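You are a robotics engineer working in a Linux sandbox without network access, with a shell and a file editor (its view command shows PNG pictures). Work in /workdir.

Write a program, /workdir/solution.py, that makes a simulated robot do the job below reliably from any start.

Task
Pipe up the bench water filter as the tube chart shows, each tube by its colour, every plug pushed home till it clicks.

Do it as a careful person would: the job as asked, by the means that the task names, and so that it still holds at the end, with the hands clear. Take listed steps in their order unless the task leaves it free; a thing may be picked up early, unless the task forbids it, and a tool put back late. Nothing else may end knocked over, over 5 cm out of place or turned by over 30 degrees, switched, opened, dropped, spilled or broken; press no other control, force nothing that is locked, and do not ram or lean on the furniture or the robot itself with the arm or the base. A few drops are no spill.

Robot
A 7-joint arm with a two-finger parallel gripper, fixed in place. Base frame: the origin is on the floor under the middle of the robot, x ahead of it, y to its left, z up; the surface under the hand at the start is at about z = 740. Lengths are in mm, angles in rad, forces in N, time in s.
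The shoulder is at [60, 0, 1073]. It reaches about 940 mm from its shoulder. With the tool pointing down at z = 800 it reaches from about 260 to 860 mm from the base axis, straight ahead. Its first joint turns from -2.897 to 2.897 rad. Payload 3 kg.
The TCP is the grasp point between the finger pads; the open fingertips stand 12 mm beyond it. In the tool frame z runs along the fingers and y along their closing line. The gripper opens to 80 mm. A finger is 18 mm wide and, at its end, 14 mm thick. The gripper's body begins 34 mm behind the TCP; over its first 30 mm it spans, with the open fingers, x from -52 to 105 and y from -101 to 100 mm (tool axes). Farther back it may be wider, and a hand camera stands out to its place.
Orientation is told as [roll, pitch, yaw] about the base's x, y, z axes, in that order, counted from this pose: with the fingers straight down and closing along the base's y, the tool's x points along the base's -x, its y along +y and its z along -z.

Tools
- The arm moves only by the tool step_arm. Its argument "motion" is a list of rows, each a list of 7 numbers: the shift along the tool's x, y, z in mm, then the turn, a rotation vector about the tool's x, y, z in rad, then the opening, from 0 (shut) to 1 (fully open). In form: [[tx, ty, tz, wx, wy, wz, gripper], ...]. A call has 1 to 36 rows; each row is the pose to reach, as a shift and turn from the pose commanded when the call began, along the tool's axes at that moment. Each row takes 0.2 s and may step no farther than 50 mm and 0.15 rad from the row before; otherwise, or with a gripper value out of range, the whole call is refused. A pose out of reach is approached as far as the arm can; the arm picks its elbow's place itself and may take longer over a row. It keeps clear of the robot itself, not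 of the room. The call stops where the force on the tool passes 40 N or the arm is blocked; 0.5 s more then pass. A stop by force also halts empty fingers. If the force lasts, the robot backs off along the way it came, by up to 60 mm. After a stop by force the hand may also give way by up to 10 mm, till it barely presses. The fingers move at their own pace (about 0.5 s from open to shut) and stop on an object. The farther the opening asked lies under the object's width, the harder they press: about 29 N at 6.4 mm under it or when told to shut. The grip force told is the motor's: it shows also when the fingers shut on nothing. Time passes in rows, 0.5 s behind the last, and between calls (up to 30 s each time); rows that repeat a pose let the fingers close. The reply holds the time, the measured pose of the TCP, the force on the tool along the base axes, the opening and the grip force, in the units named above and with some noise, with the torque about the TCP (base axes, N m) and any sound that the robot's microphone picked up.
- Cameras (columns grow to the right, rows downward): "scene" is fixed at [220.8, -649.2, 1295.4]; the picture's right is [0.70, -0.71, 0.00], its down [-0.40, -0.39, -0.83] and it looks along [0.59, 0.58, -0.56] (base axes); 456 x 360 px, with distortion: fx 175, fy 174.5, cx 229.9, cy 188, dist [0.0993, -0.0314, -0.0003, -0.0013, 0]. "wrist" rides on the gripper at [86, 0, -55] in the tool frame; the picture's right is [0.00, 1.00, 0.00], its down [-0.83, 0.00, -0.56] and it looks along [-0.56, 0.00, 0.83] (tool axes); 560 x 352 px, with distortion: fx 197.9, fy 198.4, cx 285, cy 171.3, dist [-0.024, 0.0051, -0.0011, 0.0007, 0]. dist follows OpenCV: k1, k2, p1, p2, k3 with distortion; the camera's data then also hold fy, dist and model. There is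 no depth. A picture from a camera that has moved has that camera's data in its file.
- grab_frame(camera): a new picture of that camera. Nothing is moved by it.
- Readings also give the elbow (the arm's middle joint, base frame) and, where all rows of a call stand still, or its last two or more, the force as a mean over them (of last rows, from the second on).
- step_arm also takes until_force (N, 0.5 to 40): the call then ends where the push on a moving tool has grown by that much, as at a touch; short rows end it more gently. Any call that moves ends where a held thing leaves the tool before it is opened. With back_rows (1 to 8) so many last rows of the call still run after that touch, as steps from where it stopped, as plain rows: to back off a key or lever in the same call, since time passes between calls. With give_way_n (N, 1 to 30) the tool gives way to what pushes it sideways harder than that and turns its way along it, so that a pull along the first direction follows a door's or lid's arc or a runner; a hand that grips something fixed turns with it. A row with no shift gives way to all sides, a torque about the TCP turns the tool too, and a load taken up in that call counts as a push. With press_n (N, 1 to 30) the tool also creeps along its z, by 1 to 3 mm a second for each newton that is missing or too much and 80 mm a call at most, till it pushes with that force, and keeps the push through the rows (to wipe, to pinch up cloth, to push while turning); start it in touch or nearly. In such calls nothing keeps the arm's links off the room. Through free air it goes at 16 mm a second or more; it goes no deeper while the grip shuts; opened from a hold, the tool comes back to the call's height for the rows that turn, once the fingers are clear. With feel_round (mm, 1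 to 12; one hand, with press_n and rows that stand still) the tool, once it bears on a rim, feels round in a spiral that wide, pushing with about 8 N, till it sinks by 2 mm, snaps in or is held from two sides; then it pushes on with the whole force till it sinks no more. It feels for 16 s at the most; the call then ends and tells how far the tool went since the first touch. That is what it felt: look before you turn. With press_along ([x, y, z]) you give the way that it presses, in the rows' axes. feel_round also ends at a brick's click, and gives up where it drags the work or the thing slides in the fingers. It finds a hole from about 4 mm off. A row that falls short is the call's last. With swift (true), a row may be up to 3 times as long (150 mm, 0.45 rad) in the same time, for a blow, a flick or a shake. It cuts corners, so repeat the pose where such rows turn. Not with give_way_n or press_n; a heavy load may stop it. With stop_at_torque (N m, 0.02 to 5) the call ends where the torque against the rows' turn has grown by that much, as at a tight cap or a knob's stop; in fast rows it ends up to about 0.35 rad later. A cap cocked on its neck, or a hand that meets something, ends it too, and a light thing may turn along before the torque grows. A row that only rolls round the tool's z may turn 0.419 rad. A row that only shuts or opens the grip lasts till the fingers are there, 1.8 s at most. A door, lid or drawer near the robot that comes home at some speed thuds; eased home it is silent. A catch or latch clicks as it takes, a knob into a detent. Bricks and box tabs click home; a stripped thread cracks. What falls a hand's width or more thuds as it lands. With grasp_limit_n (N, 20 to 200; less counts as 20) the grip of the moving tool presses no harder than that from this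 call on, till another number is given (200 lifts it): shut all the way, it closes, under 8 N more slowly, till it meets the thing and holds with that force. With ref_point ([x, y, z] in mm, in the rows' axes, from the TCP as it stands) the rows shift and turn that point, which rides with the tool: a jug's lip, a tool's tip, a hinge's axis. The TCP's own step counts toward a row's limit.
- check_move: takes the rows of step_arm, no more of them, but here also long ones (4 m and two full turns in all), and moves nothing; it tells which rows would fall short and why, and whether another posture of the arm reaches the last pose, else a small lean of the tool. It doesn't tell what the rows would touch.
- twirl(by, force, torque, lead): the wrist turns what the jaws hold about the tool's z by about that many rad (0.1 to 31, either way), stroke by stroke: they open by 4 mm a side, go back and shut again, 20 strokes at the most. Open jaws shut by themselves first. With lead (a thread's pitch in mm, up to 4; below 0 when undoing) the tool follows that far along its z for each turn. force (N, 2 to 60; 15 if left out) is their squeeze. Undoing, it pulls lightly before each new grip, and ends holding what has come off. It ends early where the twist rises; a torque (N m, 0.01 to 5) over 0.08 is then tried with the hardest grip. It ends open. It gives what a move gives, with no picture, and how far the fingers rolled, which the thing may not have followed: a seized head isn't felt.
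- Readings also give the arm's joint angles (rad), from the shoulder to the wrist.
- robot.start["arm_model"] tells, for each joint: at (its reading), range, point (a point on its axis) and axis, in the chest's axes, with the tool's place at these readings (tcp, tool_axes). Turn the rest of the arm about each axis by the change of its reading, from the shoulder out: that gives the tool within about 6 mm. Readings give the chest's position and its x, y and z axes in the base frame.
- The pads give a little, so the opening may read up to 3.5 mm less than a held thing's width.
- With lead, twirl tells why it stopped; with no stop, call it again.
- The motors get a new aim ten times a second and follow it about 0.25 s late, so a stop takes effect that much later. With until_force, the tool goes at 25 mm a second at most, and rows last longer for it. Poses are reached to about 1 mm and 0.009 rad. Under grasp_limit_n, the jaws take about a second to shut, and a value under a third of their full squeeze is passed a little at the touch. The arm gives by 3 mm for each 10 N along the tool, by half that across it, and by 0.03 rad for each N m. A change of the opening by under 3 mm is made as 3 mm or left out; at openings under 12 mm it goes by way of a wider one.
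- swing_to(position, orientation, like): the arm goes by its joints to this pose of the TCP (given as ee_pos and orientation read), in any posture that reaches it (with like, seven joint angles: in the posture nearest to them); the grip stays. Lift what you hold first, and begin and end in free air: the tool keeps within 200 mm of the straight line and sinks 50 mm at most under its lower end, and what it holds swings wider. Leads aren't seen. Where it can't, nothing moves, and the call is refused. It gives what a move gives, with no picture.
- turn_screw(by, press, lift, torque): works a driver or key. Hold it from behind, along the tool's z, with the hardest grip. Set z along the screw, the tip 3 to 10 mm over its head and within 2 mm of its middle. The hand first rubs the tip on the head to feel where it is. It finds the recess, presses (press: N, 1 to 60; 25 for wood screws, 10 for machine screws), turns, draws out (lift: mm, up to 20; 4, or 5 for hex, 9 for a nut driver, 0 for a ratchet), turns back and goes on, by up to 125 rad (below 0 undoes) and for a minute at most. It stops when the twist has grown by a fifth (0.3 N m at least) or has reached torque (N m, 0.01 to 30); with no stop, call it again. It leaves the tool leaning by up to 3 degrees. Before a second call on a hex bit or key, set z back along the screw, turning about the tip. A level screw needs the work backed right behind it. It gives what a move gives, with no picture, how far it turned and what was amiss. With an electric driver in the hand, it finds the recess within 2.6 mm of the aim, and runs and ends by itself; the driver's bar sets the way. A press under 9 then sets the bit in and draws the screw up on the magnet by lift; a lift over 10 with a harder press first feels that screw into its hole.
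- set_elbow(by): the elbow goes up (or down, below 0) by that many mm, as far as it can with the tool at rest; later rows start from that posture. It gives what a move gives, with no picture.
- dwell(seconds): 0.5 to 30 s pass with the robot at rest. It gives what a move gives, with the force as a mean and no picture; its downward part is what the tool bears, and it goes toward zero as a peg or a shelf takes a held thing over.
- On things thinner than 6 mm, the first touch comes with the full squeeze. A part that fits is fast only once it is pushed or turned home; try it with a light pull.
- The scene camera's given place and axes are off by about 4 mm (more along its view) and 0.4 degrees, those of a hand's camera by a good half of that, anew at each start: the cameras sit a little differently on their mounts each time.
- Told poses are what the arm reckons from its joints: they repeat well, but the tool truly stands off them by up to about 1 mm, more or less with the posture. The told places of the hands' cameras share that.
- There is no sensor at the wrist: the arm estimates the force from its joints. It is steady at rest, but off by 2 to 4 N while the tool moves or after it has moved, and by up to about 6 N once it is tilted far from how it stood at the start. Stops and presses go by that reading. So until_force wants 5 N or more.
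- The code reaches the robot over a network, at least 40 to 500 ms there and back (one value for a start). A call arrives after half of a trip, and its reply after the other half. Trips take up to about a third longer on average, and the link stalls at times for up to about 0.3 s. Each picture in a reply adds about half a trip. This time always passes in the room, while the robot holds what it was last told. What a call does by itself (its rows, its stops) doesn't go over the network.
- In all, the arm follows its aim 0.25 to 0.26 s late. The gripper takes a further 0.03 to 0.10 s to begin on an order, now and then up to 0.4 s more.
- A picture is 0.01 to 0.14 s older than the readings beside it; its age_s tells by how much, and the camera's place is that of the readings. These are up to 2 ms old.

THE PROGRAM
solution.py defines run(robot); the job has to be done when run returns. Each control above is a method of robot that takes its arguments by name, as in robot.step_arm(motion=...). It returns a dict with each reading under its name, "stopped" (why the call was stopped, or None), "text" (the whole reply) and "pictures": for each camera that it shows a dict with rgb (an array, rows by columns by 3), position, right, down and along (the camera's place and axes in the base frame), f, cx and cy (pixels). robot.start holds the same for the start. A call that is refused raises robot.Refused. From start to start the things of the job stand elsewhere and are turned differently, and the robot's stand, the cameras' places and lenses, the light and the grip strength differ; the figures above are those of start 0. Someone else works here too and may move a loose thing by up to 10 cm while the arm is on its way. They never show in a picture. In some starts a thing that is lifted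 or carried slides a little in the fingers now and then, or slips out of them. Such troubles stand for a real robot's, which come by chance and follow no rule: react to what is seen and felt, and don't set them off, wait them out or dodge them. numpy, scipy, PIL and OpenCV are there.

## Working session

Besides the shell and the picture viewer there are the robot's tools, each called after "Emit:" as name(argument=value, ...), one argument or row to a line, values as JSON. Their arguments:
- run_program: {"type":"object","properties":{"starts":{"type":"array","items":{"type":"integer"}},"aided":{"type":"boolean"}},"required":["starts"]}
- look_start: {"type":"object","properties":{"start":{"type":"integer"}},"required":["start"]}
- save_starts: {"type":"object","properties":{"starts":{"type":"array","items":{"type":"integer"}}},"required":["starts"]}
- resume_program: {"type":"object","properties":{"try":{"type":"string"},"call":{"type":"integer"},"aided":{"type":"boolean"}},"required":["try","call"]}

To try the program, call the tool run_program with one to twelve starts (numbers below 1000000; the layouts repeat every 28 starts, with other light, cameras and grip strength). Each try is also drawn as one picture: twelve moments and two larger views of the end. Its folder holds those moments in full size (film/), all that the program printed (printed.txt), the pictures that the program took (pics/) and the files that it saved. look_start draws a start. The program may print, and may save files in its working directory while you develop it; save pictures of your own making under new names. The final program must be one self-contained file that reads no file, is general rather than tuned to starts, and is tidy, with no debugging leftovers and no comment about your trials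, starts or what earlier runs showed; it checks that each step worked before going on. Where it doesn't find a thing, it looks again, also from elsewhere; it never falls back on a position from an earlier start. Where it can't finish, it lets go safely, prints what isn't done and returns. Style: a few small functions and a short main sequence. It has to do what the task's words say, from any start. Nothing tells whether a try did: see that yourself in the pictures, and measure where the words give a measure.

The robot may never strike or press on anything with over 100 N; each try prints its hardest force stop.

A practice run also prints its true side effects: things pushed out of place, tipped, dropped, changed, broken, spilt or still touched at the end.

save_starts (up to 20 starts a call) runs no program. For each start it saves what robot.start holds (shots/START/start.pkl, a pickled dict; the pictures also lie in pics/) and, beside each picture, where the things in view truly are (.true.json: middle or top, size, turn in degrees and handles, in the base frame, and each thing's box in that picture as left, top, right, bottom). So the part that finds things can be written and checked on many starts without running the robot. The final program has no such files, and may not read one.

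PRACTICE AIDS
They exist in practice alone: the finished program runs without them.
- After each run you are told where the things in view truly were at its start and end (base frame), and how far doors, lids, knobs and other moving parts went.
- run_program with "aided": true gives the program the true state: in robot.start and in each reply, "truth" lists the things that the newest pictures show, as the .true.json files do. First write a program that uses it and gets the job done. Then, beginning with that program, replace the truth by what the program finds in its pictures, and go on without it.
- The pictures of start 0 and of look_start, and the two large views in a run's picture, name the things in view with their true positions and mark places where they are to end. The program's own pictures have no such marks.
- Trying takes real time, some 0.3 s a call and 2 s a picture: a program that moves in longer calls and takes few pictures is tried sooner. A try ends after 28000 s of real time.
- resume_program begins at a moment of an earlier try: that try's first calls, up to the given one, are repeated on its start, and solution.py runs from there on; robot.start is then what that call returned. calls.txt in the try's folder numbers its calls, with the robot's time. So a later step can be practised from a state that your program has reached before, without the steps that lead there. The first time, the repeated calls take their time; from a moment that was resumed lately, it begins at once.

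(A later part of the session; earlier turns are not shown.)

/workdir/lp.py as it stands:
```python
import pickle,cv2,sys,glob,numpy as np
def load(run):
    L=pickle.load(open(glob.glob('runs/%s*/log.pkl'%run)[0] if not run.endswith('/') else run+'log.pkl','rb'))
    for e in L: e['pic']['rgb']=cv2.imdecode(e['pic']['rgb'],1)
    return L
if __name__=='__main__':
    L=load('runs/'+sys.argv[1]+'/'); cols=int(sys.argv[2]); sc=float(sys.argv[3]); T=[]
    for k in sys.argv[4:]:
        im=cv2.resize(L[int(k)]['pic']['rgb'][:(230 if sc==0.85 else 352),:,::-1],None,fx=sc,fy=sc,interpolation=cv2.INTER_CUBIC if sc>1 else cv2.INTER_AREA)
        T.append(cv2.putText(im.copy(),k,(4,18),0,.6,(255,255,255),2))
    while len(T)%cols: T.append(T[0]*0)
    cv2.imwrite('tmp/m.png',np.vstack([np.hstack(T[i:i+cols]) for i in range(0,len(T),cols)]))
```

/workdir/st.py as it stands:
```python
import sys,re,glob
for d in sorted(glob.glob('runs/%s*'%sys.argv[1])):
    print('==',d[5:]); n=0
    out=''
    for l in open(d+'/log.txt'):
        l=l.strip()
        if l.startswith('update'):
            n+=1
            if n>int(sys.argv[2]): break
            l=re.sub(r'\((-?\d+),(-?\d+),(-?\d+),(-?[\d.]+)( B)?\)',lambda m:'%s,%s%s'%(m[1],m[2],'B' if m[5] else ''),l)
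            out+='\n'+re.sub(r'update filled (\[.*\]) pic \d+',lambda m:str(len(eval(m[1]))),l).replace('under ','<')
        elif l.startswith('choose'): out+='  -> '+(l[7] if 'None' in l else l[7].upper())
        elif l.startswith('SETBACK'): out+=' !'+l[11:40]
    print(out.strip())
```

```bash
cd /workdir && cat src/plan.py
```

```text
FINGERS_DOWN = np.diag([-1.0, 1.0, -1.0])
GRIP_OFFSET = np.array([6.0, 0.0, 7.0])
TILT = 0.26
BERTH_X, CLEAR_X = -120.0, -180.0
SHIFT_Z, DRAG_Z = 110.0, 32.0
SHOULDER, INNER_REACH = np.array([60.0, 0.0, 1073.0]), 320.0


class Setback(Exception):
    """A step did not work out; the bench has to be looked at anew."""


def hand_axes(yaw, tilt):
    """The tool's axes with the fingers down, leaning forward by tilt."""
    return Rotation.from_euler("xyz", [0, -tilt, yaw]).as_matrix() @ FINGERS_DOWN


def block(xs, ys, zs):
    return np.stack(np.meshgrid(xs, ys, zs), -1).reshape(-1, 3)


HAND = np.vstack([block([-9, 9], np.arange(-30, 31, 10), [12]), block([-9, 9], np.arange(-45, 46, 10), [-15]),
                  block([-20, 0, 20], np.arange(-100, 101, 10), [-34, -50, -65]),
                  block([-52, -36], [-15, 0, 15], [-45, -65]), block([60, 80, 105], [-30, -10, 10, 30], [-40, -65])])


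def clearance(position, axes, filled):
    """The gap between the hand and the filter, the chart and the plugs in their ports."""
    boxes = [((0, -230, -50), (200, 230, 81)), ((215, -300, -50), (500, 300, 290))]
    boxes += [((-31, PORT_Y[k] - 8, -50), (0, PORT_Y[k] + 8, PORT_Z + 8)) for k in filled]
    low, high = np.array(boxes).transpose(1, 0, 2)
    spots = (position + HAND @ axes.T)[:, None]
    return np.maximum(low - spots, spots - high).max(2).min()


def clutter(views, colour, spots):
    """How surely something lies at each spot: a tube of one other colour shows there in all views."""
    shown = np.array([[view.sample(view.maps[name], spots) for name in HUES] for view in views])
    anything = np.nan_to_num(shown.max(1), nan=1.0).min(0)
    other = np.nan_to_num(shown[:, [name != colour for name in HUES]], nan=0.5).mean(0).max(0)
    return ramp(anything, 0.3, 0.7) * ramp(other, 0.5, 0.7)


def plan_grasp(views, colour, plug, filled):
    """The grasp (cost, position, axes, opening) that disturbs the least; None where the hand has no room."""
    level = turn_about_z(plug[3])
    position = plug[:3] + plug_axes(plug) @ GRIP_OFFSET
    position[2] = max(position[2] - 1, 15)
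    tilts = [tilt for tilt in (TILT + np.clip(plug[4], -0.08, 0.08), 0.31, 0.36)
             if clearance(position, hand_axes(plug[3], tilt), filled) > 3]
    if not tilts or abs(plug[3]) > 2 or plug[4] > 0.22:
        return None
    xs, ys, zs = np.arange(-10, 34, 2.0), np.arange(-40, 41, 2.0), np.arange(-13, 36, 2.0)
    spots = position + points(xs[:, None, None], ys[None, :, None], zs[None, None, :]) @ level.T
    taken = clutter(views, colour, spots)
    above = taken[:, abs(ys) < 6][..., zs > 0].max((1, 2)).mean()
    beside = taken[xs < 13].max(2).mean(0)
    options = []
    for opening, aside in (32, 0), (26, 0), (32, 4), (32, -4), (26, 2), (26, -2):
        under = beside[(abs(ys - aside) > opening / 2 - 1) & (abs(ys - aside) < opening / 2 + 16)].sum()
        between = beside[abs(ys - aside) <= opening / 2 - 1].sum()
        cost = 0.3 * under + 1.2 * between + 5 * above + 0.02 * (32 - opening) + 0.03 * abs(aside)
        options.append((cost, position + aside * level[:, 1], hand_axes(plug[3], tilts[0]), opening))
    return cheapest(options)


def cheapest(options):
    return min(options, key=lambda option: option[0])


def lay_out(chart):
    """(colour, ports in the order of plugging, berth) for the tubes, from the middle of the filter outwards.

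    A tube is a spring: with its inner plug home, it lays the other one beyond the loops that are there already.
    Its berth is the y at which its inner plug can wait without being in the way of the tubes before it.
    """
    pairs = [[port for port, name in enumerate(chart) if name == colour] for colour in HUES]
    taken, order = {1: -np.inf, -1: -np.inf}, []
    for pair in sorted(pairs, key=lambda pair: abs(PORT_Y[pair].mean())):
        side = 1 if PORT_Y[pair].mean() > 0 else -1
        ports = pair[::-side]
        inner, outer = side * PORT_Y[ports]
        berth = max(taken[side] + 60, inner + 55)
        taken = {side: max(berth + TUBE_SPAN, outer), -side: max(taken[-side], -inner)}
        order.append((chart[pair[0]], ports, side * berth))
    return order


class Tube:
    """What the views show of one tube: its loose plugs, the inner one first, and its course from a loose end on."""

    def __init__(self, views, colour, ports, berth, filled):
        self.colour, self.ports, self.berth = colour, ports, berth
        self.side = np.sign(PORT_Y[ports[1]] - PORT_Y[ports[0]])
        self.free = [port for port in ports if port not in filled]
        self.whole = len(self.free) == 2
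        found = find_plugs(views, colour) if self.free else []
        self.plugs = [plug for plug, sure in found if sure][:len(self.free)]
        left = turn_about_z(np.angle(sum(np.exp(1j * plug[3]) for plug in self.plugs)))[:, 1]
        self.plugs.sort(key=lambda plug: self.side * plug[:3] @ left)
        starts = self.plugs + [home_pose(port) for port in ports if port in filled] + [plug for plug, _ in found]
        self.path = trace_tube(views, colour, starts[0]) if starts else None
        if not self.plugs and not self.whole:
            self.path = self.path[::-1] + (0, 0, 0, np.pi)

    def outline(self):
        """Spots (x, y) along the tube and its plugs."""
        ends = [self.path[k, :2] + reach * turn_about_z(self.path[k, 3])[:2, 0]
                for k, sign in ((0, 1), (-1, -1)) for reach in sign * np.array([12, 24, 36])]
        return np.vstack([self.path[:, :2], ends])

    def distance(self, spot):
        return np.linalg.norm(self.outline() - spot[:2], axis=1).min()

    def reaches_into(self, ys, front):
        """Whether some part lies ahead of x = front and between, or close to, these two y."""
        x, y = self.outline().T
        return ((x > front) & (y > min(ys) - 30) & (y < max(ys) + 30)).any()

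    def leashed(self, hold, goal):
        """How near to the goal a hold on the tube can come without a pull on the plug that is home."""
        anchor = np.array([-31, PORT_Y[self.ports].sum() - PORT_Y[self.free[0]]])
        length = TUBE_STEP * (TUBE_STEPS - np.linalg.norm(self.path[:, :3] - hold, axis=1).argmin())
        return anchor + (goal - anchor) * min(1, 0.92 * length / np.linalg.norm(goal - anchor))

    def encloses(self, spot):
        """Whether the tube is piped up and its loop lies round or over a spot."""
        if self.free:
            return False
        loop = np.vstack([[0, self.path[0, 1]], self.path[:, :2], [0, self.path[-1, 1]]]).astype(np.float32)
        return cv2.pointPolygonTest(loop, (float(spot[0]), float(spot[1])), True) > -10


class Planner:
    """Keeps the state of the job and decides, from the latest views, what to do next."""

    def __init__(self, chart, bench):
        self.chart, self.order = chart, lay_out(chart)
        self.shoulder = (SHOULDER - bench[:3]) @ turn_about_z(bench[3])
        self.filled, self.misses, self.moves = set(), [], Counter()
        self.views, self.tubes = [], []

    def update(self, views):
        self.views = views
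        gaps = {port: plug_in_port(views, self.chart[port], port) for port in self.filled}
        self.filled = {port for port, gap in gaps.items() if gap is not None and gap < 5}
        self.tubes = [Tube(views, *entry, self.filled) for entry in self.order]

    def others(self, tube):
        return [other for other in self.tubes if other is not tube and other.path is not None]

    def crowding(self, tube, spot, free, tight):
        """From 0 where the other tubes are at least the free distance from a spot, to 1 at the tight one."""
        return ramp(min([other.distance(spot) for other in self.others(tube)] + [free]), free, tight)

    def nearest_x(self, y):
        """How far back the hand can come at this y before the arm meets itself."""
        return self.shoulder[0] + np.sqrt(max(INNER_REACH ** 2 - (y - self.shoulder[1]) ** 2, 0))

    def missed(self, spot):
        return sum(np.linalg.norm(spot[:2] - miss[:2]) < 10 for miss in self.misses)

    def in_loop(self, spot):
        return any(tube.encloses(spot) for tube in self.tubes)

    def buried(self, plug):
        return self.in_loop(plug[:3] + PLUG_SHOULDER * turn_about_z(plug[3])[:, 0])

    def lies_on(self, upper, lower):
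        """Whether one tube crosses over another: its colour breaks the other's course."""
        def hides(front, back):
            spots = np.linspace(back.path[:-1, :3], back.path[1:, :3], 4)
            shown = np.array([view.sample(view.maps[front.colour], spots) for view in self.views])
            return (np.nansum(shown, 0) / np.maximum(np.isfinite(shown).sum(0), 2)).max()

        return hides(upper, lower) > max(0.2, hides(lower, upper))

    def plug_to_take(self, tube):
        """The tube's next plug, if it is free to be taken and its partner will come to lie in the open."""
        if len(tube.plugs) < len(tube.free):
            return None
        plug, partner = tube.plugs[0], tube.plugs[-1]
        if tube.whole:
            aside = tube.side * (partner[1] - PORT_Y[tube.ports[0]])
            badly_placed = aside < 125 or aside - partner[0] < 240 or abs(plug[3] + partner[3]) > 1.8
            if self.buried(plug) or self.buried(partner) or (badly_placed and self.moves[tube.colour] < 2):
                return None
        elif self.buried(plug) and any(self.lies_on(other, tube) for other in self.others(tube) if not other.free):
            return None
        grasp = plan_grasp(self.views, tube.colour, plug, self.filled)
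        return plug if grasp and grasp[0] + 0.7 * self.missed(plug) < 1.2 + 0.2 * self.moves[tube.colour] else None

    def pinned(self, tube):
        """Whether moving a tube would hook one that lies on it, and that may yet be got off it in another way."""
        uppers = [other for other in self.others(tube) if other.free and self.lies_on(other, tube)]
        return any(self.moves[upper.colour] < (3 if upper.whole else 1) for upper in uppers)

    def in_the_way(self, tube, ys, front):
        """The loose tube that has to be moved before this one is lifted and brought between two y; or None."""
        for other in self.others(tube):
            later = other.whole and self.tubes.index(other) > self.tubes.index(tube)
            if later and self.moves[other.colour] < 2 and (self.lies_on(other, tube) or other.reaches_into(ys, front)):
                first = self.before_berthing(other)
                if not self.pinned(first):
                    return first
        return None

    def before_berthing(self, tube):
        return self.in_the_way(tube, (tube.berth, tube.berth + tube.side * TUBE_SPAN), -np.inf) or tube

    def choose(self, tube):
        """(tube, plug): the plug to connect next, or None with a tube that has to be moved first."""
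        if tube.path is None:
            raise Setback(f"the {tube.colour} tube is not in sight")
        plug = self.plug_to_take(tube)
        if tube.whole:
            other = self.in_the_way(tube, PORT_Y[tube.ports], CLEAR_X)
            if other or plug is None:
                return other or self.before_berthing(tube), None
        elif plug is None:
            return self.in_the_way(tube, tube.path[[0, 5], 1], CLEAR_X) or tube, None
        return tube, plug

    def resting_place(self, tube):
        """A pose (x, y, yaw) with room for the tube's next plug. A tube that sprang back is bent open farther."""
        attempt = self.moves[tube.colour] % 3
        if tube.whole:
            places = points(BERTH_X, tube.berth + tube.side * ((0, 25, -25)[attempt] + np.arange(0, 61, 10)), 0)
            return cheapest((self.crowding(tube, place, 50, 20) + 0.04 * k, place) for k, place in enumerate(places))[1]
        side = np.sign(PORT_Y[tube.free[0]] - PORT_Y[tube.ports].mean())
        bend = np.array([-130, PORT_Y[tube.ports].sum() - PORT_Y[tube.free[0]] + (20 + 30 * attempt) * side, 0])
        yaw = side * (0.9 + 0.25 * attempt)
        return bend + turn_about_z(yaw) @ (107, 90 * side, yaw)

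    def hold_on_tube(self, tube, costs, turn):
        """The freest pose for the hand on the tube, given a cost for each step along it, that leaves the wrist this turn."""
        shown = blend(self.views, [view.maps[tube.colour] for view in self.views], tube.colour, tube.path[:, :3], 0)
        options = []
        for k, cost in costs.items():
            x, y, z, heading = tube.path[k]
            position = np.array([x, y, z + 2 if x < TABLE_EDGE_X - 35 else max(z + 4, 13.5)])
            cost += 3 * self.crowding(tube, position, 38, 20) + 4 * ramp(self.nearest_x(y) - x, 0, 25) + self.missed(position)
            for tilt in 0, 0.25:
                axes = hand_axes(wrapped(heading + turn / 2 - 0.5, np.pi) - turn / 2 + 0.5, tilt)
                if shown[k] > 0.5 and not self.in_loop(position) and clearance(position, axes, self.filled) > 5:
                    options.append((cost + tilt, position, axes))
        if not options:
            raise Setback(f"the {tube.colour} tube cannot be taken")
        return cheapest(options)[1:]

    def plan_hold(self, tube, costs, end, heading, rest):
        """The hand's pose on the tube, and the place and turn that bring an end with this heading to its resting pose."""
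        turn = np.clip(wrapped(rest[2] - heading), -1.3, 1.3)
        position, axes = self.hold_on_tube(tube, costs, turn)
        return position, axes, rest[:2] + (turn_about_z(turn) @ (position - end) - 8 * turn_about_z(rest[2])[:, 0])[:2], turn

    def plan_shift(self, tube):
        """The hand's pose on a tube and its poses on the way to the tube's resting place.

        A loose tube is held at its bend or on the leg that leads, as a drag by the other leg would fold it up.
        """
        rest, path, middle = self.resting_place(tube), tube.path, TUBE_STEPS // 2
        if tube.whole:
            end = (path[0] + path[-1])[:3] / 2
            low = self.in_loop(end) or any(self.lies_on(other, tube) for other in self.others(tube) if not other.whole)
            rest += (CLEAR_X - BERTH_X) * low, tube.side * (TUBE_SPAN / 2 + 30 * low), 0
            lead = 1 if (rest[1] - end[1]) * (path[0, 3] - path[-1, 3]) > 0 else -1
            costs = {middle + lead * k: max(0.12 * (k - 1), 0.5 * (1 - k)) for k in range(-14, 15)}
            position, axes, goal, turn = self.plan_hold(tube, costs, end, np.arctan2(*(end - path[middle, :3])[1::-1]), rest)
            corner = goal[0], position[1]
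        else:
            costs = {k: 0.15 * abs(k - 3) for k in range(2, middle + 1)}
            position, axes, goal, turn = self.plan_hold(tube, costs, path[0, :3], path[3, 3], rest)
            low, corner, goal = True, position[:2], tube.leashed(position, goal)
        height = max(DRAG_Z, position[2]) if low else SHIFT_Z
        across = [((max(x, self.nearest_x(y)), y, height), turn_about_z(angle) @ axes)
                  for x, y, angle in np.linspace((*corner, 0), (*goal, turn), 4)]
        return position, axes, [((*position[:2], height), axes)] + across
```

```bash
cd /workdir && cat src/act.py
```

```text
TRAVEL_Z, CARRY_Z, CARRY_X, RUN_UP_X = 115.0, 70.0, -62.0, -140.0
PITCH_BIAS, GIVE = 0.05, 0.25
ROUNDS = 50


class Arm:
    """The robot, moved and read in the filter's frame: x into its face, y to the left, z up from the table."""

    def __init__(self, robot):
        self.robot, self.reply = robot, robot.start
        self.bench, self.mount = np.zeros(4), np.zeros(6)
        self.opening, self.clicks = 80.0, 0
        self.aim = self.pose()

    def pose(self):
        back = turn_about_z(-self.bench[3])
        axes = Rotation.from_euler("xyz", self.reply["orientation"]).as_matrix() @ FINGERS_DOWN
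        return back @ (self.reply["ee_pos"] - self.bench[:3]), back @ axes

    def adopt(self, bench):
        turn = turn_about_z(self.bench[3] - bench[3])
        shift = turn_about_z(-bench[3]) @ (self.bench[:3] - bench[:3])
        self.bench, self.aim = bench, (turn @ self.aim[0] + shift, turn @ self.aim[1])

    def move(self, position=None, axes=None, opening=None, step=40, hold=0, **guards):
        """Go straight to a pose; tells whether the hand got there."""
        start, start_axes = self.aim
        position = start if position is None else np.array(position, float)
        axes = start_axes if axes is None else axes
        self.opening = self.opening if opening is None else opening
        way = np.r_[(position - start) @ start_axes, Rotation.from_matrix(start_axes.T @ axes).as_rotvec()]
        count = int(np.clip(np.ceil(max(np.linalg.norm(way[:3]) / step, np.linalg.norm(way[3:]) / 0.12)), 1, 36 - hold))
        self.send([way * min(k / count, 1) for k in range(1, count + hold + 1)], **guards)
        there = not self.reply["stopped"] and np.linalg.norm(self.pose()[0] - position) < 4
        if there:
            self.aim = position, axes
        return there

    def send(self, steps, **options):
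        """Run rows of shifts and turns. The arm's aim lies beyond its pose by as much as it gives under load."""
        rows = [[*step.tolist(), self.opening / 80] for step in steps]
        self.reply = self.robot.step_arm(motion=rows, **options)
        self.clicks += "snap" in str(self.reply.get("heard"))
        position, axes = self.pose()
        self.aim = position - GIVE * self.force() * (abs(self.force()) > 6), axes

    def force(self):
        return turn_about_z(-self.bench[3]) @ self.reply["ft_force"]

    def push(self, force, shifts=np.zeros((4, 3)), **options):
        """Keep up a force towards the filter while the hand makes these shifts."""
        axes = self.aim[1]
        self.send(np.c_[shifts @ axes, 0 * shifts], press_n=force, press_along=axes[0].tolist(), **options)

    def press(self, force):
        """Push till a plug clicks, then ease off. Swaying and yielding to the side load free a plug that binds."""
        clicks, phase, relief = self.clicks, np.linspace(0, 1, 17)[1:, None], 1.5 * UP
        sway = (np.sin(4 * np.pi * phase) * (0, 1, 0) + np.cos(4 * np.pi * phase) * (0, 0, 2)) * np.sin(np.pi * phase)
        for _ in range(3):
            self.push(force, sway + relief * np.minimum(3 * phase, 1))
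            if self.clicks > clicks:
                break
            relief = GIVE * (self.force() - 2 * UP) * (0, 1, 1)
        self.push(4)

    def swing(self, position, axes):
        """Go to a pose in free air by the joints, to end with the elbow up and the wrist untwisted."""
        turn = turn_about_z(self.bench[3])
        goal, angles = self.bench[:3] + turn @ position, Rotation.from_matrix(turn @ axes @ FINGERS_DOWN).as_euler("xyz")
        bearing = np.arctan2(goal[1], goal[0])
        posture = [bearing, 0, 0, 2.4, 0, 0.8, bearing - angles[2]]
        with suppress(self.robot.Refused):
            self.reply = self.robot.swing_to(position=goal.tolist(), orientation=angles.tolist(), like=np.array(posture).tolist())
            self.aim = self.pose()

    def slide(self, x, **options):
        """Move along the ports' axis to this x."""
        return self.move([x, *self.aim[0][1:]], **options)

    def lift(self, z, **options):
        return self.move([*self.aim[0][:2], z], **options)

    def travel(self, position, axes, opening=None):
        """Go to a pose with the empty hand, keeping above the filter on the way."""
        if self.aim[0][2] < TRAVEL_Z - 5:
            self.lift(TRAVEL_Z, step=25)
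        return self.move([*position[:2], max(position[2], TRAVEL_Z)], axes, opening, hold=1)

    def picture(self):
        return View(self.robot.grab_frame(camera="wrist")["pictures"]["wrist"])

    def look(self):
        return self.picture().placed(self.bench, self.mount)

    def picture_from(self, x, y, z, yaw, tilt):
        """Straight moves let the elbow and the wrist wander, which costs reach, so they are set right here."""
        pose = np.array([x, y, z]), hand_axes(yaw, tilt)
        if not self.travel(*pose) or np.abs(self.reply["joint angles"])[[2, 4]].max() > 0.7:
            self.swing(*pose)
        return self.picture()


def locate_filter(arm):
    """Find the filter from high up, then measure it by its ports; the arm works in its frame from there on."""
    ahead = np.clip(np.arctan2(arm.aim[0][1], arm.aim[0][0]), 0, 0.7)
    for bearing in ahead + np.array([0, 0.5, -0.5, 1.0, -1.0, 0.2]):
        arm.adopt(np.array([0, 0, TABLE_Z, bearing]))
        bench = rough_bench(arm.picture_from(350, 0, 400, 0, 0.3))
        if bench is None:
            continue
        arm.adopt(bench)
        pictures = [arm.picture_from(-190, 0, 170, 0, 0.4)]
        bench, mount, seen = fit_bench(pictures, bench, np.zeros(6), 20)
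        if seen < 6:
            continue
        arm.adopt(bench)
        for pose in (-170, 170, 150, -0.7, 0.42), (-110, 90, 150, 0, 0.32), (-110, -90, 150, 0, 0.32), (-170, -170, 150, 0.7, 0.42):
            pictures.append(arm.picture_from(*pose))
        bench, arm.mount, seen = fit_bench(pictures, bench, mount, 6)
        if seen >= 16:
            return arm.adopt(bench)
    raise Setback("the filter was not found")


def learn_chart(arm):
    for pose in (-40, 0, 330, 0, 0.4), (0, 60, 330, 0, 0.45), (0, -60, 330, 0, 0.45), (-120, 0, 300, 0, 0.55):
        chart = read_chart(arm.picture_from(*pose))
        if chart:
            return chart
    raise Setback("the chart could not be read")


def survey(arm, aside):
    """Three views of the table in front of the filter, from the nearer side to the other."""
    side = 1 if arm.aim[0][1] > 0 else -1
    poses = (-130, aside + 250 * side, 260, 0, -0.1), (-205, aside, 230, 0, 0.12), (-130, aside - 250 * side, 260, 0, -0.1)
    return [arm.picture_from(*pose).placed(arm.bench, arm.mount) for pose in poses]


def held_plug(arm, offset):
    """The pose of a plug that sits at offset (its place in the tool's axes, its pitch against the tool)."""
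    position, axes = arm.pose()
    return np.r_[position + axes @ offset[:3], np.arctan2(-axes[0, 1], axes[1, 1]), offset[3] + np.arcsin(-axes[2, 0])]


def offset_in_hand(arm, plug):
    position, axes = arm.pose()
    return np.r_[(plug[:3] - position) @ axes, plug[4] - np.arcsin(-axes[2, 0])] * (1, 0, 1, 1)


def hover(arm, position, axes, opening, height):
    """Bring the open hand to a height over a place."""
    near = np.linalg.norm(arm.aim[0][:2] - position[:2]) < 20
    if not ((near or arm.travel(position, axes, opening)) and arm.move(position + height * UP, axes, opening, step=15, hold=1)):
        raise Setback("the place is out of reach")


def close_on(arm, position, axes, opening, widths):
    """Come down on a thing gently, shut the fingers clear of the table and check by their gap that they hold it."""
    hover(arm, position, axes, opening, 35)
    free = arm.move(position + 4 * UP, step=5, until_force=6) and arm.move(position, step=1, until_force=6)
    if np.linalg.norm(arm.pose()[0] - position) > 6:
        raise Setback("something lies under the fingers")
    if not free or arm.force()[2] > 3.5:
        arm.move(arm.pose()[0] + UP)
    elif arm.pose()[0][2] < position[2] - 0.6:
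        arm.lift(2 * position[2] - arm.pose()[0][2])
    arm.move(opening=0, hold=3)
    if not widths[0] < arm.reply["width"] < widths[1]:
        raise Setback("the fingers did not get a clean hold")


def pick(arm, planner, colour, plug):
    """Take the plug by its body, after a closer look, and tell how it sits in the hand."""
    _, position, axes, opening = plan_grasp(planner.views, colour, plug, planner.filled)
    hover(arm, position, axes, opening, 50)
    view = arm.look()
    closer, error = fit_plug([view], colour, plug, np.array([5, 5, 0.2, 0.2, 0.002]))
    if error > 0.12 or np.linalg.norm(closer[:3] - plug[:3]) > 8:
        raise Setback("the plug is not where it was seen")
    grasp = plan_grasp(planner.views + [view], colour, closer, planner.filled)
    if grasp is None:
        raise Setback("there is no room for the hand")
    close_on(arm, *grasp[1:], widths=(12, 19))
    return offset_in_hand(arm, closer)


def carry(arm, tube):
    """Lift the plug over the other tubes to its port. A first plug takes a run-up that keeps the second one in the open."""
    (x, y, _), port_y, level = arm.aim[0], PORT_Y[tube.free[0]], hand_axes(0, TILT)
    route = [(x, y, None)] + [(CARRY_X, y, None)] * int(x > CARRY_X) + [(RUN_UP_X, port_y, level)] * tube.whole
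    for x, y, axes in route + [(CARRY_X, port_y, level)]:
        if not arm.move((x, y, CARRY_Z), axes, step=20, until_force=10):
            raise Setback("the plug slipped out or its tube is caught")


def seen_in_hand(arm, colour, offset):
    """Measure how the plug sits in the fingers now; its tube's weight has tipped it a little."""
    view, plug = arm.look(), held_plug(arm, offset)
    view.last_row, view.maps[colour] = 320, ramp(view.maps[colour], 0.03, 0.33)
    for _ in range(2):
        plug, error = fit_plug([view], colour, plug, np.array([0.2, 0.2, 4, 0.05, 0.15]))
    seen = offset_in_hand(arm, plug)
    if error > 0.2 or not -0.23 < seen[3] - offset[3] < 0.09 or not 12 < arm.reply["width"] < 19:
        raise Setback("the plug has slid in the fingers")
    return np.r_[seen[:3], (seen[3] + offset[3]) / 2 + PITCH_BIAS]


def push_from_behind(arm, port, gap):
    """Straddle the tube of a plug that stands short of home and push on the plug's back, harder each time, till it clicks."""
    clicks = arm.clicks
    arm.move((-47 - gap, PORT_Y[port], PORT_Z + 2), hand_axes(0, 0.1), step=5, until_force=8)
    arm.move(opening=8, hold=3)
    arm.slide(-30, step=2, until_force=8)
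    arm.press(30)
    for step, force in (2, 36), (3, 38), (4, 38):
        if arm.clicks == clicks:
            arm.move((arm.pose()[0][0] - 4, PORT_Y[port], PORT_Z + 3))
            arm.slide(-26, step=step, until_force=force)
    if arm.clicks == clicks:
        raise Setback("the plug did not click")


def push_home(arm, offset, port):
    """Line the held plug up with the port, feel it in and push till it clicks."""
    tilt = np.clip(-offset[3], 0.1, 0.45)
    axes, pitch, clicks = hand_axes(0, tilt), offset[3] + tilt, arm.clicks
    mouth = (0, PORT_Y[port], PORT_Z) - axes @ offset[:3] - PLUG_TIP * np.array([np.cos(pitch), 0, np.sin(pitch)])
    if not arm.move(mouth - (8, 0, 0), axes, step=10, until_force=10):
        raise Setback("the plug could not be lined up")
    arm.slide(mouth[0] + 9, step=2, until_force=8)
    if arm.pose()[0][0] < mouth[0] + 4:
        arm.push(10, feel_round=5)
    if arm.clicks == clicks and arm.pose()[0][0] > mouth[0] + 3:
        arm.press(28)
    if arm.clicks == clicks:
        depth = arm.pose()[0][0] - mouth[0]
        if depth < 8:
            raise Setback("the plug did not go in")
        arm.slide(arm.pose()[0][0] - 1, opening=26, hold=2)
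        push_from_behind(arm, port, 8)


def let_go(arm):
    """Ease off, open and rise. A tube that has caught on a finger is given slack till it drops off."""
    arm.slide(arm.pose()[0][0] - 1, opening=30, hold=2)
    for _ in range(5):
        if arm.lift(TRAVEL_Z, step=10, until_force=8):
            return
        pull = arm.force() * (1, 1, 0)
        x, y, z = arm.aim[0] + 25 * pull / (np.linalg.norm(pull) + 1)
        arm.move((min(x, CARRY_X), y, max(z - 15, CARRY_Z)), opening=55, step=10, until_force=8)


def put_down(arm, place):
    """Lay the plug in the fingers on the table at (x, y, yaw)."""
    arm.slide(min(arm.aim[0][0], CARRY_X), step=10, until_force=15)
    arm.lift(CARRY_Z, step=15, until_force=10)
    arm.move([*place[:2], CARRY_Z], hand_axes(place[2], TILT), step=15, until_force=10)
    arm.lift(17, step=5, until_force=6)


def connect(arm, planner, tube, plug):
    """Bring a plug home in its port. If that fails it is laid down in the open, to be taken anew."""
    planner.misses.append(plug)
    offset = pick(arm, planner, tube.colour, plug)
    planner.misses.pop()
    try:
        carry(arm, tube)
        push_home(arm, seen_in_hand(arm, tube.colour, offset), tube.free[0])
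    except Setback:
        if arm.opening == 0 and arm.reply["width"] > 3:
            put_down(arm, planner.resting_place(tube))
        raise


def shift(arm, planner, tube):
    """Take the tube itself and lay it in the open: lifted over loose tubes, or drawn out from under a loop."""
    position, axes, route = planner.plan_shift(tube)
    planner.misses.append(position)
    close_on(arm, position, axes, 26, widths=(2, 9))
    planner.misses.pop()
    planner.moves[tube.colour] += 1
    arrived = all(arm.move(*pose, step=15, until_force=10) for pose in route)
    if arm.reply["width"] > 2:
        arm.lift(17, step=10, until_force=6)
    if not arrived:
        raise Setback("the tube slipped out or is caught")


def next_step(arm, planner):
    """Connect the next plug, or clear the way for it."""
    tube = next(tube for tube in planner.tubes if tube.free)
    port = tube.free[0]
    gap = plug_in_port(planner.views, tube.colour, port)
    if gap is not None:
        arm.travel((-47 - gap, PORT_Y[port], PORT_Z), hand_axes(0, 0.1), 26)
        push_from_behind(arm, port, gap)
    else:
        tube, plug = planner.choose(tube)
        if plug is None:
            return shift(arm, planner, tube)
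        connect(arm, planner, tube, plug)
    planner.filled.add(port)
    planner.moves.clear()
    planner.misses.clear()


def pipe_up(arm, planner):
    """Look, do the next step and look again, till all plugs are seen to be home."""
    setbacks = 0
    for _ in range(ROUNDS):
        planner.update(survey(arm, (0, 50, -50)[setbacks % 3]))
        if len(planner.filled) == len(PORT_Y):
            return
        try:
            next_step(arm, planner)
            setbacks = 0
        except Setback as setback:
            print("Looking again:", setback)
            setbacks += 1
        if arm.aim[0][2] < TRAVEL_Z - 5:
            let_go(arm)


def run(robot):
    arm = Arm(robot)
    try:
        locate_filter(arm)
        planner = Planner(learn_chart(arm), arm.bench)
    except Setback as setback:
        print("Nothing is piped up:", setback)
        return
    pipe_up(arm, planner)
    missing = [f"{colour} (port {port + 1} from the left)" for port, colour in enumerate(planner.chart) if port not in planner.filled]
    print("Not home: " + ", ".join(missing) if missing else "All eight plugs have clicked home.")
```

```bash
cd /workdir && cat src/dev.py | head -100; python st.py 034_start35 7 2>&1 | cut -c1-220 | tail -40; ls runs/034_start35 runs/034_start35/pics | head -20
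```

```text
# ---- development logging
import re as _re, pickle as _pk, time as _time
_LOG, _TXT = [], []
_state = {'n': 0}
np.set_printoptions(suppress=True, precision=2, linewidth=200)
def _say(*a):
    _TXT.append(' '.join(str(x) for x in a))
class _Spy:
    def __init__(s, r): s._r = r; s.start = r.start; s.Refused = r.Refused
    def __getattr__(s, name):
        f = getattr(s._r, name)
        def call(**kw):
            try: o = f(**kw)
            except s.Refused as e:
                _say('REFUSED', name, str(e)[:200]); raise
            _state['n'] += 1
            if name == 'swing_to': _say('  swing %.1fs' % (o['t'] - _state['arm'].reply['t']), np.round(_state['arm'].reply['joint angles'], 1), np.round(o['joint angles'], 1), (np.array(o['ee_pos']) - kw['position']).round(), o['stopped'] or '')
            if name == 'grab_frame':
                _state['pic'] = _state.get('pic', 0) + 1
                p = dict(o['pictures']['wrist']); p['rgb'] = cv2.imencode('.png', p['rgb'])[1]
                arm = _state.get('arm')
                _LOG.append(dict(n=_state['n'], pic=p, truth=o.get('truth'), pose=(o.get('ee_pos'), o.get('orientation')), bench=arm.bench.copy(), mount=arm.mount.copy()))
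                _say('  #%d pic %d' % (_state['n'], len(_LOG) - 1))
            return o
        return call
_move = Arm.move
def _spy_move(s, position=None, axes=None, opening=None, step=40, hold=0, **g):
    _state['arm'] = s
    tgt = s.aim[0] if position is None else np.array(position, float)
    r = _move(s, position, axes, opening, step, hold, **g); o = s.reply
    if any(g.values()) or not r or s.opening == 0 or o.get('heard') or (opening and tgt[2] < 60 and tgt[0] > -50):
        p, R = s.pose(); back = turn_about_z(-s.bench[3])
        _say('  #%d t%.0f' % (_state['n'], o['t']), 'to', tgt.round(1), 'at', p.round(1), 'F', (back @ o['ft_force']).round(1), 'w', o['width'], o['grip_force'], {k: v for k, v in g.items() if k != 'press_along'} or '', (o['stopped'] or '')[:75].replace('the force on the tool changed by as much as was asked; th', 'touch'), o.get('heard') or '', o.get('the tool went since the first touch') or '', '' if r or o['stopped'] else 'NOT ' + ' '.join(_re.findall(r'.{0,40}short by.{0,9}', o['text'].replace('\n',' '))) + str(np.round(o['joint angles'], 1)))
    return r
Arm.move = _spy_move
_press = Arm.push
def _spy_press(s, f, *r, **k):
    a = s.aim[0]; _press(s, f, *r, **k); o = s.reply
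    _say('  #%d t%.0f' % (_state['n'], o['t']), 'feel' if k else '', 'press to', a.round(1), 'at', s.pose()[0].round(1), 'F', s.force().round(1), 'w', o['width'], o['grip_force'], o['stopped'] or '', o.get('heard') or '')
Arm.push = _spy_press
def _fmt(x):
    if isinstance(x, np.ndarray): return str(x.T.round(2)).replace('\n', '')
    if isinstance(x, (list, tuple)): return '(' + ', '.join(_fmt(y) for y in x) + ')'
    if isinstance(x, float): return '%.3f' % x
    return str(x)
def _wrap(name, show, owner=None):
    f = getattr(owner, name) if owner else globals()[name]
    def w(*a, **k):
        try: r = f(*a, **k)
        except Setback as e:
            _say('SETBACK in', name, e); raise
        t = show(a, r)
        if t: _say(name, t)
        return r
    if owner: setattr(owner, name, w)
    else: globals()[name] = w
def _true_held(arm, colour):
    _state['colour'] = colour
    T = [t for t in _LOG[-1]['truth'] or [] if t['name'] == colour + ' tube plug']
    if not T: return ''
    out = []
    for t in T:
        yaw = np.radians(t['yaw'] + 90) - arm.bench[3]; pitch = np.radians(t['tilt'] - 90)
        p = np.r_[0, 0, 0, yaw, pitch]; p[:3] = (t['centre'] - arm.bench[:3]) @ turn_about_z(arm.bench[3]) - 17 * plug_axes(p)[:, 0]; out.append(p)
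    return ' true ' + _fmt(min(out, key=lambda p: np.linalg.norm(p[:3] - arm.pose()[0])))
def _show_update(a, r):
    p = a[0]
    return 'filled %s pic %d ' % (sorted(p.filled), len(_LOG) - 2) + ' | '.join('%s%s %s' % (t.colour[0], '(under %s)' % ''.join(o.colour[0] for o in p.others(t) if p.lies_on(o, t)) if t.path is not None and any(p.lies_on(o, t) for o in p.others(t)) else '', ' '.join('(%.0f,%.0f,%.0f,%.1f%s)' % (*q[:4], ' B' * p.buried(q)) for q in t.plugs)) for t in p.tubes if t.free)
for _n, _s in dict(pick=lambda a, r: _fmt(r), seen_in_hand=lambda a, r: _fmt(held_plug(a[0], r)) + _true_held(a[0], a[1]),
        push_home=lambda a, r: 'ok', push_from_behind=lambda a, r: 'done', carry=lambda a, r: '', shift=lambda a, r: 'ok', learn_chart=lambda a, r: ''.join(c[0] for c in r), fit_bench=lambda a, r: _fmt(r),
        plan_grasp=lambda a, r: '' if r and r[0] < 0.3 else '   %s %s ' % (a[1], a[2][:2].round()) + (_fmt((float(r[0]), r[1], r[3])) if r else 'None'),
        fit_plug=lambda a, r: ('   ' + _fmt(r)) if len(a[0]) == 1 else '').items():
    if _n in globals(): _wrap(_n, _s)
for _n, _s in dict(update=_show_update, choose=lambda a, r: r[0].colour + _fmt(r[1:]), plan_shift=lambda a, r: _fmt((r[0], np.array(r[2][-1][0]), float(np.arctan2(-r[1][0, 1], r[1][1, 1])), float(np.arctan2(-r[2][-1][1][0, 1], r[2][-1][1][1, 1]))))).items():
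    _wrap(_n, _s, Planner)
_print = print
def print(*a):
    if not str(a[0]).startswith('Looking'): _print(*a, '| setbacks', sum(l.startswith('Looking') for l in _TXT), 'shifts', sum(l.startswith('plan_shift') for l in _TXT), 'behind', sum(l.startswith('push_from') for l in _TXT))
    else: _say(*a)
_run = run
def run(robot):
    try: _run(_Spy(robot))
    finally:
        open('log.txt', 'w').write('\n'.join(_TXT) + '\n'); _pk.dump(_LOG, open('log.pkl', 'wb'))
_update = Planner.update
def _resume_update(s, views):
    if not s.views and _RESUME: s.filled = set(range(8))
    _update(s, views)
Planner.update = _resume_update
_RESUME = False
_fit_bench = fit_bench
def fit_bench(*a):
    b, m, n = _fit_bench(*a)
    return b, m, n * (3 if _RESUME else 1)
== 034_start35
0 g(<y) -138,62 -146,-47 | y -170,-87 -111,21 | r -163,194 -134,300 | b -122,-223 -93,-329  -> r
0 g(<y) -138,62 -147,-47 | y -170,-87 -112,21 | r -127,312 -123,459 | b -122,-223 -94,-330  -> y
0 g(<y) -122,242 -111,104 | y -153,95 -117,229 | r -127,312 -123,459 | b -122,-223 -94,-329  -> y
0 g(<y) -140,266 -112,129 | y -162,117 -135,342 | r(<y) -127,312 -123,459 | b -122,-223 -93,-329  -> g !shift the fingers did not get
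0 g(<y) -139,267 -110,131 | y -160,119 -134,340 | r(<y) -127,313 -122,459 | b -122,-223 -93,-329  -> g !shift the fingers did not get
0 g(<y) -140,266 -111,134 | y -160,120 -137,329 | r(<y) -127,313 -121,460 | b -122,-223 -94,-329  -> g !shift the fingers did not get
0 g(<y) -151,259 -117,139 | y -158,123 -139,326 | r(<y) -128,313 -123,459 | b -122,-223 -93,-330  -> g !shift the fingers did not get
runs/034_start35:
calls.txt
film
film.png
log.pkl
log.txt
pics
printed.txt
solution.py

runs/034_start35/pics:
000_scene.json
000_scene.png
000_wrist.json
000_wrist.png
002_wrist.json
002_wrist.png
005_wrist.json
005_wrist.png
009_wrist.json
```

```bash
cd /workdir && grep -n "" runs/034_start35/log.txt | sed -n 1,140p | cut -c1-200 | grep -v "pic [0-9]*$" | head -100; cat sv.py
```

```text
3:fit_bench ([511.58 372.73 740.28   0.78], [-0.01 -1.01  0.61 -0.    0.    0.01], 8)
4:  swing 2.4s [-0.3 -0.4  1.6  2.8  0.2  0.2  1. ] [ 0.2 -0.   0.9  2.7 -0.9  0.4  1.8] [ 1. -0. -0.] 
6:  swing 1.3s [-0.1  0.1  0.8  2.6 -0.6  0.1  0.6] [ 0.1  0.1  0.7  2.7 -0.5  0.1  0.5] [-1.  0. -0.] 
8:  swing 2.6s [-0.5  0.2  0.9  2.6 -0.2  0.1 -0.2] [ 0.6  0.1 -0.   2.6  0.5  0.2 -0.7] [0. 1. 0.] 
10:  swing 1.8s [ 0.2  0.1 -0.   2.5  0.8  0.6 -2. ] [-0.3  0.1  0.5  2.5  0.8  0.5 -1.9] [ 0. -0. -1.] 
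12:fit_bench ([512.71 373.87 740.87   0.79], [ 0.43 -0.78  2.1   0.    0.    0.01], 32)
13:  swing 2.0s [-0.2 -0.3  0.9  2.4  0.5  0.6 -0.4] [ 0.4 -0.2  0.3  2.4  0.2  0.5 -0.2] [ 0. -0. -0.] 
15:learn_chart rygrygbb
19:update filled [] pic 8 g(under y) (-138,62,9,-0.1) (-146,-47,8,-0.1) | y (-170,-87,9,-0.6) (-111,21,9,-0.5) | r (-163,194,8,-0.3) (-134,300,9,-0.3) | b (-122,-223,9,0.3) (-93,-329,8,0.3)
20:plan_grasp    green [-138.   62.] (0.367, [-131.29   65.32   15.  ], 32)
21:choose red(None)
22:plan_shift ([-270.69  286.33   13.5 ], [-245.87  398.45  110.  ], 1.220, 1.463)
23:  #28 t47 to [-270.7  286.3   17.5] at [-270.3  285.5   16.5] F [ 0.9 -1.1  0.6] w 25.7 0.1 {'until_force': 6}    
24:  #29 t49 to [-270.7  286.3   13.5] at [-270.2  285.2   11.9] F [ 0.9 -0.8  0.2] w 25.7 0.1 {'until_force': 6}    
25:  #31 t52 to [-270.7  286.3   15.1] at [-270.   284.8   13.8] F [ 1.3 -0.6 -0.5] w 5.5 29.9     
26:  #32 t56 to [-270.7  286.3  110. ] at [-271.   285.9  108.4] F [ 1.2 -1.1 -0.9] w 5.5 30.1 {'until_force': 10}    
27:  #33 t58 to [-245.9  286.3  110. ] at [-246.1  285.3  108.5] F [ 0.4 -0.8 -2.6] w 5.5 30.1 {'until_force': 10}    
28:  #34 t60 to [-245.9  323.7  110. ] at [-245.8  323.1  108.5] F [ 1.4 -1.4 -0.8] w 5.5 30.4 {'until_force': 10}    
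29:  #35 t62 to [-245.9  361.1  110. ] at [-245.6  360.5  108.3] F [ 1.1 -1.1 -0.9] w 5.5 29.7 {'until_force': 10}    
30:  #36 t64 to [-245.9  398.5  110. ] at [-246.   397.6  108.4] F [ 1.8 -3.  -0.6] w 5.5 30.4 {'until_force': 10}    
31:  #37 t69 to [-245.9  398.5   17. ] at [-245.4  396.9   14.9] F [ 0.1 -1.1  0. ] w 5.5 30.0 {'until_force': 6}    
32:shift ok
33:  #39 t75 to [-246.4  398.5  115. ] at [-246.5  397.1  112.8] F [ 1.3 -0.5 -2.2] w 30.4 0.0 {'until_force': 8}    
37:update filled [] pic 11 g(under y) (-138,62,9,-0.1) (-147,-47,8,-0.1) | y (-170,-87,9,-0.6) (-112,21,8,-0.5) | r (-127,312,9,-0.2) (-123,459,9,0.1) | b (-122,-223,9,0.3) (-94,-330,8,0.3)
38:plan_grasp    green [-138.   62.] (0.372, [-131.54   65.22   15.  ], 32)
39:choose yellow(None)
40:plan_shift ([-254.71   34.08   14.62], [-247.12  213.5   110.  ], 1.091, 1.555)
41:  #48 t94 to [-254.7   34.1   18.6] at [-254.2   33.2   18.3] F [-0.2 -1.6 -0.5] w 26.4 0.0 {'until_force': 6}    
42:  #49 t96 to [-254.7   34.1   14.6] at [-254.    33.    16.3] F [ 0.1 -0.6  0.8] w 26.5 0.5 {'until_force': 6} stopped in row 4: touch   
43:  #51 t99 to [-254.    33.    17.3] at [-253.8   33.    17.1] F [ 0.2 -1.2  0.2] w 4.9 30.3     
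44:  #52 t103 to [-254.7   34.1  110. ] at [-254.9   34.5  109.5] F [ 0.1 -0.6 -1.3] w 4.9 29.2 {'until_force': 10}    
45:  #53 t104 to [-247.1   34.1  110. ] at [-247.3   34.2  109.5] F [-0.1 -1.5 -1.3] w 4.9 30.0 {'until_force': 10}    
46:  #54 t107 to [-247.1   93.9  110. ] at [-246.7   94.4  109.1] F [ 0.1 -1.9 -0.7] w 4.9 29.9 {'until_force': 10}    
47:  #55 t110 to [-247.1  153.7  110. ] at [-246.9  153.3  109.2] F [ 1.  -1.6 -0.4] w 4.9 30.0 {'until_force': 10}    
48:  #56 t114 to [-247.1  213.5  110. ] at [-246.6  213.6  109.4] F [ 0.4 -1.8 -0.6] w 4.9 29.6 {'until_force': 10}    
49:  #57 t118 to [-247.1  213.5   17. ] at [-247.1  213.1   16.9] F [0.6 0.1 4. ] w 4.9 30.8 {'until_force': 6} stopped in row 10: the force on the tool changed by as much as was asked; t   
50:shift ok
51:  #59 t124 to [-248.1  213.1  115. ] at [-248.7  213.5  114.7] F [-0.2 -0.8 -0.9] w 30.0 0.0 {'until_force': 8}    
55:update filled [] pic 14 g(under y) (-122,242,9,0.3) (-111,104,9,0.0) | y (-153,95,9,-0.5) (-117,229,11,-0.2) | r (-127,312,9,-0.2) (-123,459,9,0.1) | b (-122,-223,9,0.3) (-94,-329,9,0.3)
56:choose yellow(None)
57:plan_shift ([-218.62  242.31   16.84], [-217.16  287.07  110.  ], 0.678, 0.929)
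58:  #68 t144 to [-218.6  242.3   20.8] at [-218.6  243.    20.5] F [ 0.8 -0.1  0.3] w 26.0 0.1 {'until_force': 6}    
59:  #69 t146 to [-218.6  242.3   16.8] at [-218.4  243.    16.8] F [ 1.1 -1.3  0.5] w 26.0 0.0 {'until_force': 6}    
60:  #70 t147 to [-218.6  242.3   16.8] at [-218.4  243.    16.9] F [ 0.7 -1.6  0.5] w 4.9 29.7     
61:  #71 t152 to [-218.6  242.3  110. ] at [-218.6  242.8  109.9] F [-0.6 -1.3 -1.5] w 4.9 29.9 {'until_force': 10}    
62:  #72 t153 to [-217.2  242.3  110. ] at [-217.2  242.8  109.8] F [-1.1 -0.6 -1.8] w 4.9 29.8 {'until_force': 10}    
63:  #73 t154 to [-217.2  257.2  110. ] at [-218.   258.2  109.6] F [ 1.8 -2.1 -0.3] w 4.9 30.3 {'until_force': 10}    
64:  #74 t155 to [-217.2  272.1  110. ] at [-216.7  273.3  109.8] F [0.5 0.1 0.3] w 4.9 30.3 {'until_force': 10}    
65:  #75 t157 to [-217.2  287.1  110. ] at [-217.   287.3  109.8] F [ 0.7 -1.6 -0.6] w 4.9 30.4 {'until_force': 10}    
66:  #76 t161 to [-217.2  287.1   17. ] at [-217.4  287.4   17. ] F [ 1.7 -1.1 -0.2] w 4.9 30.5 {'until_force': 6}    
67:shift ok
68:  #78 t167 to [-218.4  287.1  115. ] at [-219.3  288.   114.2] F [ 1.8 -1.1 -1.9] w 29.9 0.0 {'until_force': 8}    
72:update filled [] pic 17 g(under y) (-140,266,10,0.4) (-112,129,9,0.1) | y (-162,117,9,-0.7) (-135,342,11,0.5) | r(under y) (-127,312,9,-0.2) (-123,459,10,0.1) | b (-122,-223,9,0.3) (-93,-329,8,0.3)
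73:choose green(None)
74:plan_shift ([-237.18  135.12   13.5 ], [-237.37  -74.04  110.  ], 2.088, 1.891)
75:  #87 t186 to [-237.2  135.1   17.5] at [-237.1  135.6   17.5] F [ 0.4 -1.   0.9] w 25.9 0.1 {'until_force': 6}    
76:  #88 t188 to [-237.2  135.1   13.5] at [-236.7  135.7   15.9] F [-0.1 -1.6  1. ] w 25.7 0.1 {'until_force': 6} stopped in row 4: touch   
77:  #90 t191 to [-236.7  135.7   16.9] at [-237.1  135.6   17.1] F [ 1.6 -1.4  0.6] w 0.0 23.2     
78:SETBACK in shift the fingers did not get a clean hold
79:Looking again: the fingers did not get a clean hold
80:  #92 t197 to [-238.1  135.7  115. ] at [-237.7  135.7  114.8] F [ 2.1  0.1 -0.7] w 30.0 0.1 {'until_force': 8}    
84:update filled [] pic 20 g(under y) (-139,267,9,0.4) (-110,131,9,0.1) | y (-160,119,9,-0.7) (-134,340,11,0.5) | r(under y) (-127,313,9,-0.2) (-122,459,9,0.1) | b (-122,-223,8,0.2) (-93,-329,8,0.3)
85:choose green(None)
86:plan_shift ([-221.48  129.32   13.5 ], [-224.43  -83.97  110.  ], -0.389, -0.584)
87:  #101 t216 to [-221.5  129.3   17.5] at [-221.5  129.1   17.5] F [ 0.8 -1.   1.3] w 26.0 0.0 {'until_force': 6}    
88:  #102 t218 to [-221.5  129.3   13.5] at [-221.5  129.1   17. ] F [ 1.3 -0.3  2.3] w 26.0 0.0 {'until_force': 6} stopped in row 3: touch   
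89:  #104 t221 to [-221.5  129.1   18. ] at [-221.4  129.3   17.9] F [ 0.3 -0.1  0.2] w 0.0 23.6     
90:SETBACK in shift the fingers did not get a clean hold
91:Looking again: the fingers did not get a clean hold
92:  #106 t227 to [-222.4  129.1  115. ] at [-222.7  129.6  114.5] F [ 0.3 -0.7 -0.5] w 30.0 0.0 {'until_force': 8}    
96:update filled [] pic 23 g(under y) (-140,266,9,0.4) (-111,134,9,0.1) | y (-160,120,9,-0.7) (-137,329,11,0.4) | r(under y) (-127,313,9,-0.2) (-121,460,8,0.1) | b (-122,-223,9,0.3) (-94,-329,9,0.3)
97:choose green(None)
98:plan_shift ([-237.19  137.35   13.5 ], [-237.93  -73.95  110.  ], 2.095, 1.891)
99:  #115 t245 to [-237.2  137.4   17.5] at [-237.4  137.4   17.2] F [ 0.3 -0.6  0.8] w 26.0 0.0 {'until_force': 6}    
100:  #116 t247 to [-237.2  137.4   13.5] at [-237.2  137.3   16.7] F [ 0.6 -0.7  1.6] w 25.9 0.0 {'until_force': 6} stopped in row 3: touch   
101:  #118 t250 to [-237.2  137.3   17.7] at [-237.3  137.3   17.4] F [ 2.1 -0.3 -1.1] w 0.0 23.7     
102:SETBACK in shift the fingers did not get a clean hold
103:Looking again: the fingers did not get a clean hold
104:  #120 t255 to [-238.3  137.3  115. ] at [-238.6  137.9  114.6] F [ 0.3 -1.7 -1.4] w 30.0 0.1 {'until_force': 8}    
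108:update filled [] pic 26 g(under y) (-151,259,9,0.3) (-117,139,9,0.2) | y (-158,123,9,-0.6) (-139,326,11,0.4) | r(under y) (-128,313,9,-0.2) (-123,459,10,0.1) | b (-122,-223,8,0.3) (-93,-330,8,0.3)
109:choose green(None)
110:plan_shift ([-247.33  141.72   13.5 ], [-238.25  -66.1   110.  ], 2.032, 1.820)
111:  #129 t277 to [-247.3  141.7   17.5] at [-247.4  141.7   17.1] F [ 0.7 -0.3  0.8] w 26.0 0.1 {'until_force': 6}    
112:  #130 t278 to [-247.3  141.7   13.5] at [-247.4  141.7   16.7] F [-0.8 -0.4  2.1] w 25.9 0.0 {'until_force': 6} stopped in row 4: touch   
113:  #132 t281 to [-247.4  141.7   17.7] at [-247.4  141.7   17. ] F [-0.3 -0.3 -0.3] w 0.0 23.5     
114:SETBACK in shift the fingers did not get a clean hold
115:Looking again: the fingers did not get a clean hold
116:  #134 t287 to [-248.4  141.7  115. ] at [-248.4  141.6  114.6] F [ 0.4 -0.6 -1.6] w 30.0 0.0 {'until_force': 8}    
120:update filled [] pic 29 g(under y) (-154,257,9,0.3) (-121,143,9,0.2) | y (-156,126,9,-0.5) (-139,326,11,0.4) | r(under y) (-127,313,9,-0.2) (-123,459,10,0.2) | b (-122,-223,8,0.3) (-93,-329,8,0.3)
121:choose green(None)
122:plan_shift ([-251.23  138.94   13.5 ], [-241.49  -66.33  110.  ], 1.986, 1.743)
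123:  #143 t308 to [-251.2  138.9   17.5] at [-251.3  138.9   17. ] F [-0.3 -1.3 -1.5] w 26.0 0.2 {'until_force': 6}    
124:  #144 t309 to [-251.2  138.9   13.5] at [-251.2  139.3   13.3] F [ 0.9 -1.2 -0.1] w 26.0 0.1 {'until_force': 6}    
125:  #145 t311 to [-251.2  138.9   13.5] at [-251.3  139.2   13.4] F [ 0.8 -1.3  0. ] w 5.3 29.9     
126:  #146 t316 to [-251.2  138.9  110. ] at [-251.3  139.2  109.9] F [ 0.8  0.9 -1.3] w 5.3 30.0 {'until_force': 10}    
127:  #147 t317 to [-241.5  138.9  110. ] at [-241.4  138.5  109.6] F [-1.  -0.4  0.1] w 5.3 29.9 {'until_force': 10}    
128:  #148 t320 to [-241.5   70.5  110. ] at [-241.3   69.9  109. ] F [ 0.8  1.4 -1.4] w 5.3 30.1 {'until_force': 10}    
129:  #149 t324 to [-241.5    2.1  110. ] at [-241.5    2.3  108.8] F [ 0.6 -0.6 -0.6] w 5.3 29.8 {'until_force': 10}    
130:  #150 t327 to [-241.5  -66.3  110. ] at [-240.9  -65.9  109.2] F [0.5 0.6 0. ] w 5.3 30.4 {'until_force': 10}    
131:  #151 t332 to [-241.5  -66.3   17. ] at [-241.2  -66.3   15.6] F [ 0.7 -1.1 -1.1] w 5.3 30.5 {'until_force': 6}    
import sys,os,re
ks=re.findall(r'update filled .* pic (\d+)',open('runs/%s/log.txt'%sys.argv[1]).read())
a=int(sys.argv[2]) if len(sys.argv)>2 else 0; b=int(sys.argv[3]) if len(sys.argv)>3 else a+16
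print(ks); os.system('python lp.py %s 4 0.85 %s'%(sys.argv[1],' '.join(ks[a:b])))
```

```bash
cd /workdir && cat lp.py; python lp.py 034_start35 2 1.4 16 17 18 26
```

```text
import pickle,cv2,sys,glob,numpy as np
def load(run):
    L=pickle.load(open(glob.glob('runs/%s*/log.pkl'%run)[0] if not run.endswith('/') else run+'log.pkl','rb'))
    for e in L: e['pic']['rgb']=cv2.imdecode(e['pic']['rgb'],1)
    return L
if __name__=='__main__':
    L=load('runs/'+sys.argv[1]+'/'); cols=int(sys.argv[2]); sc=float(sys.argv[3]); T=[]
    for k in sys.argv[4:]:
        im=cv2.resize(L[int(k)]['pic']['rgb'][:(230 if sc==0.85 else 352),:,::-1],None,fx=sc,fy=sc,interpolation=cv2.INTER_CUBIC if sc>1 else cv2.INTER_AREA)
        T.append(cv2.putText(im.copy(),k,(4,18),0,.6,(255,255,255),2))
    while len(T)%cols: T.append(T[0]*0)
    cv2.imwrite('tmp/m.png',np.vstack([np.hstack(T[i:i+cols]) for i in range(0,len(T),cols)]))
```

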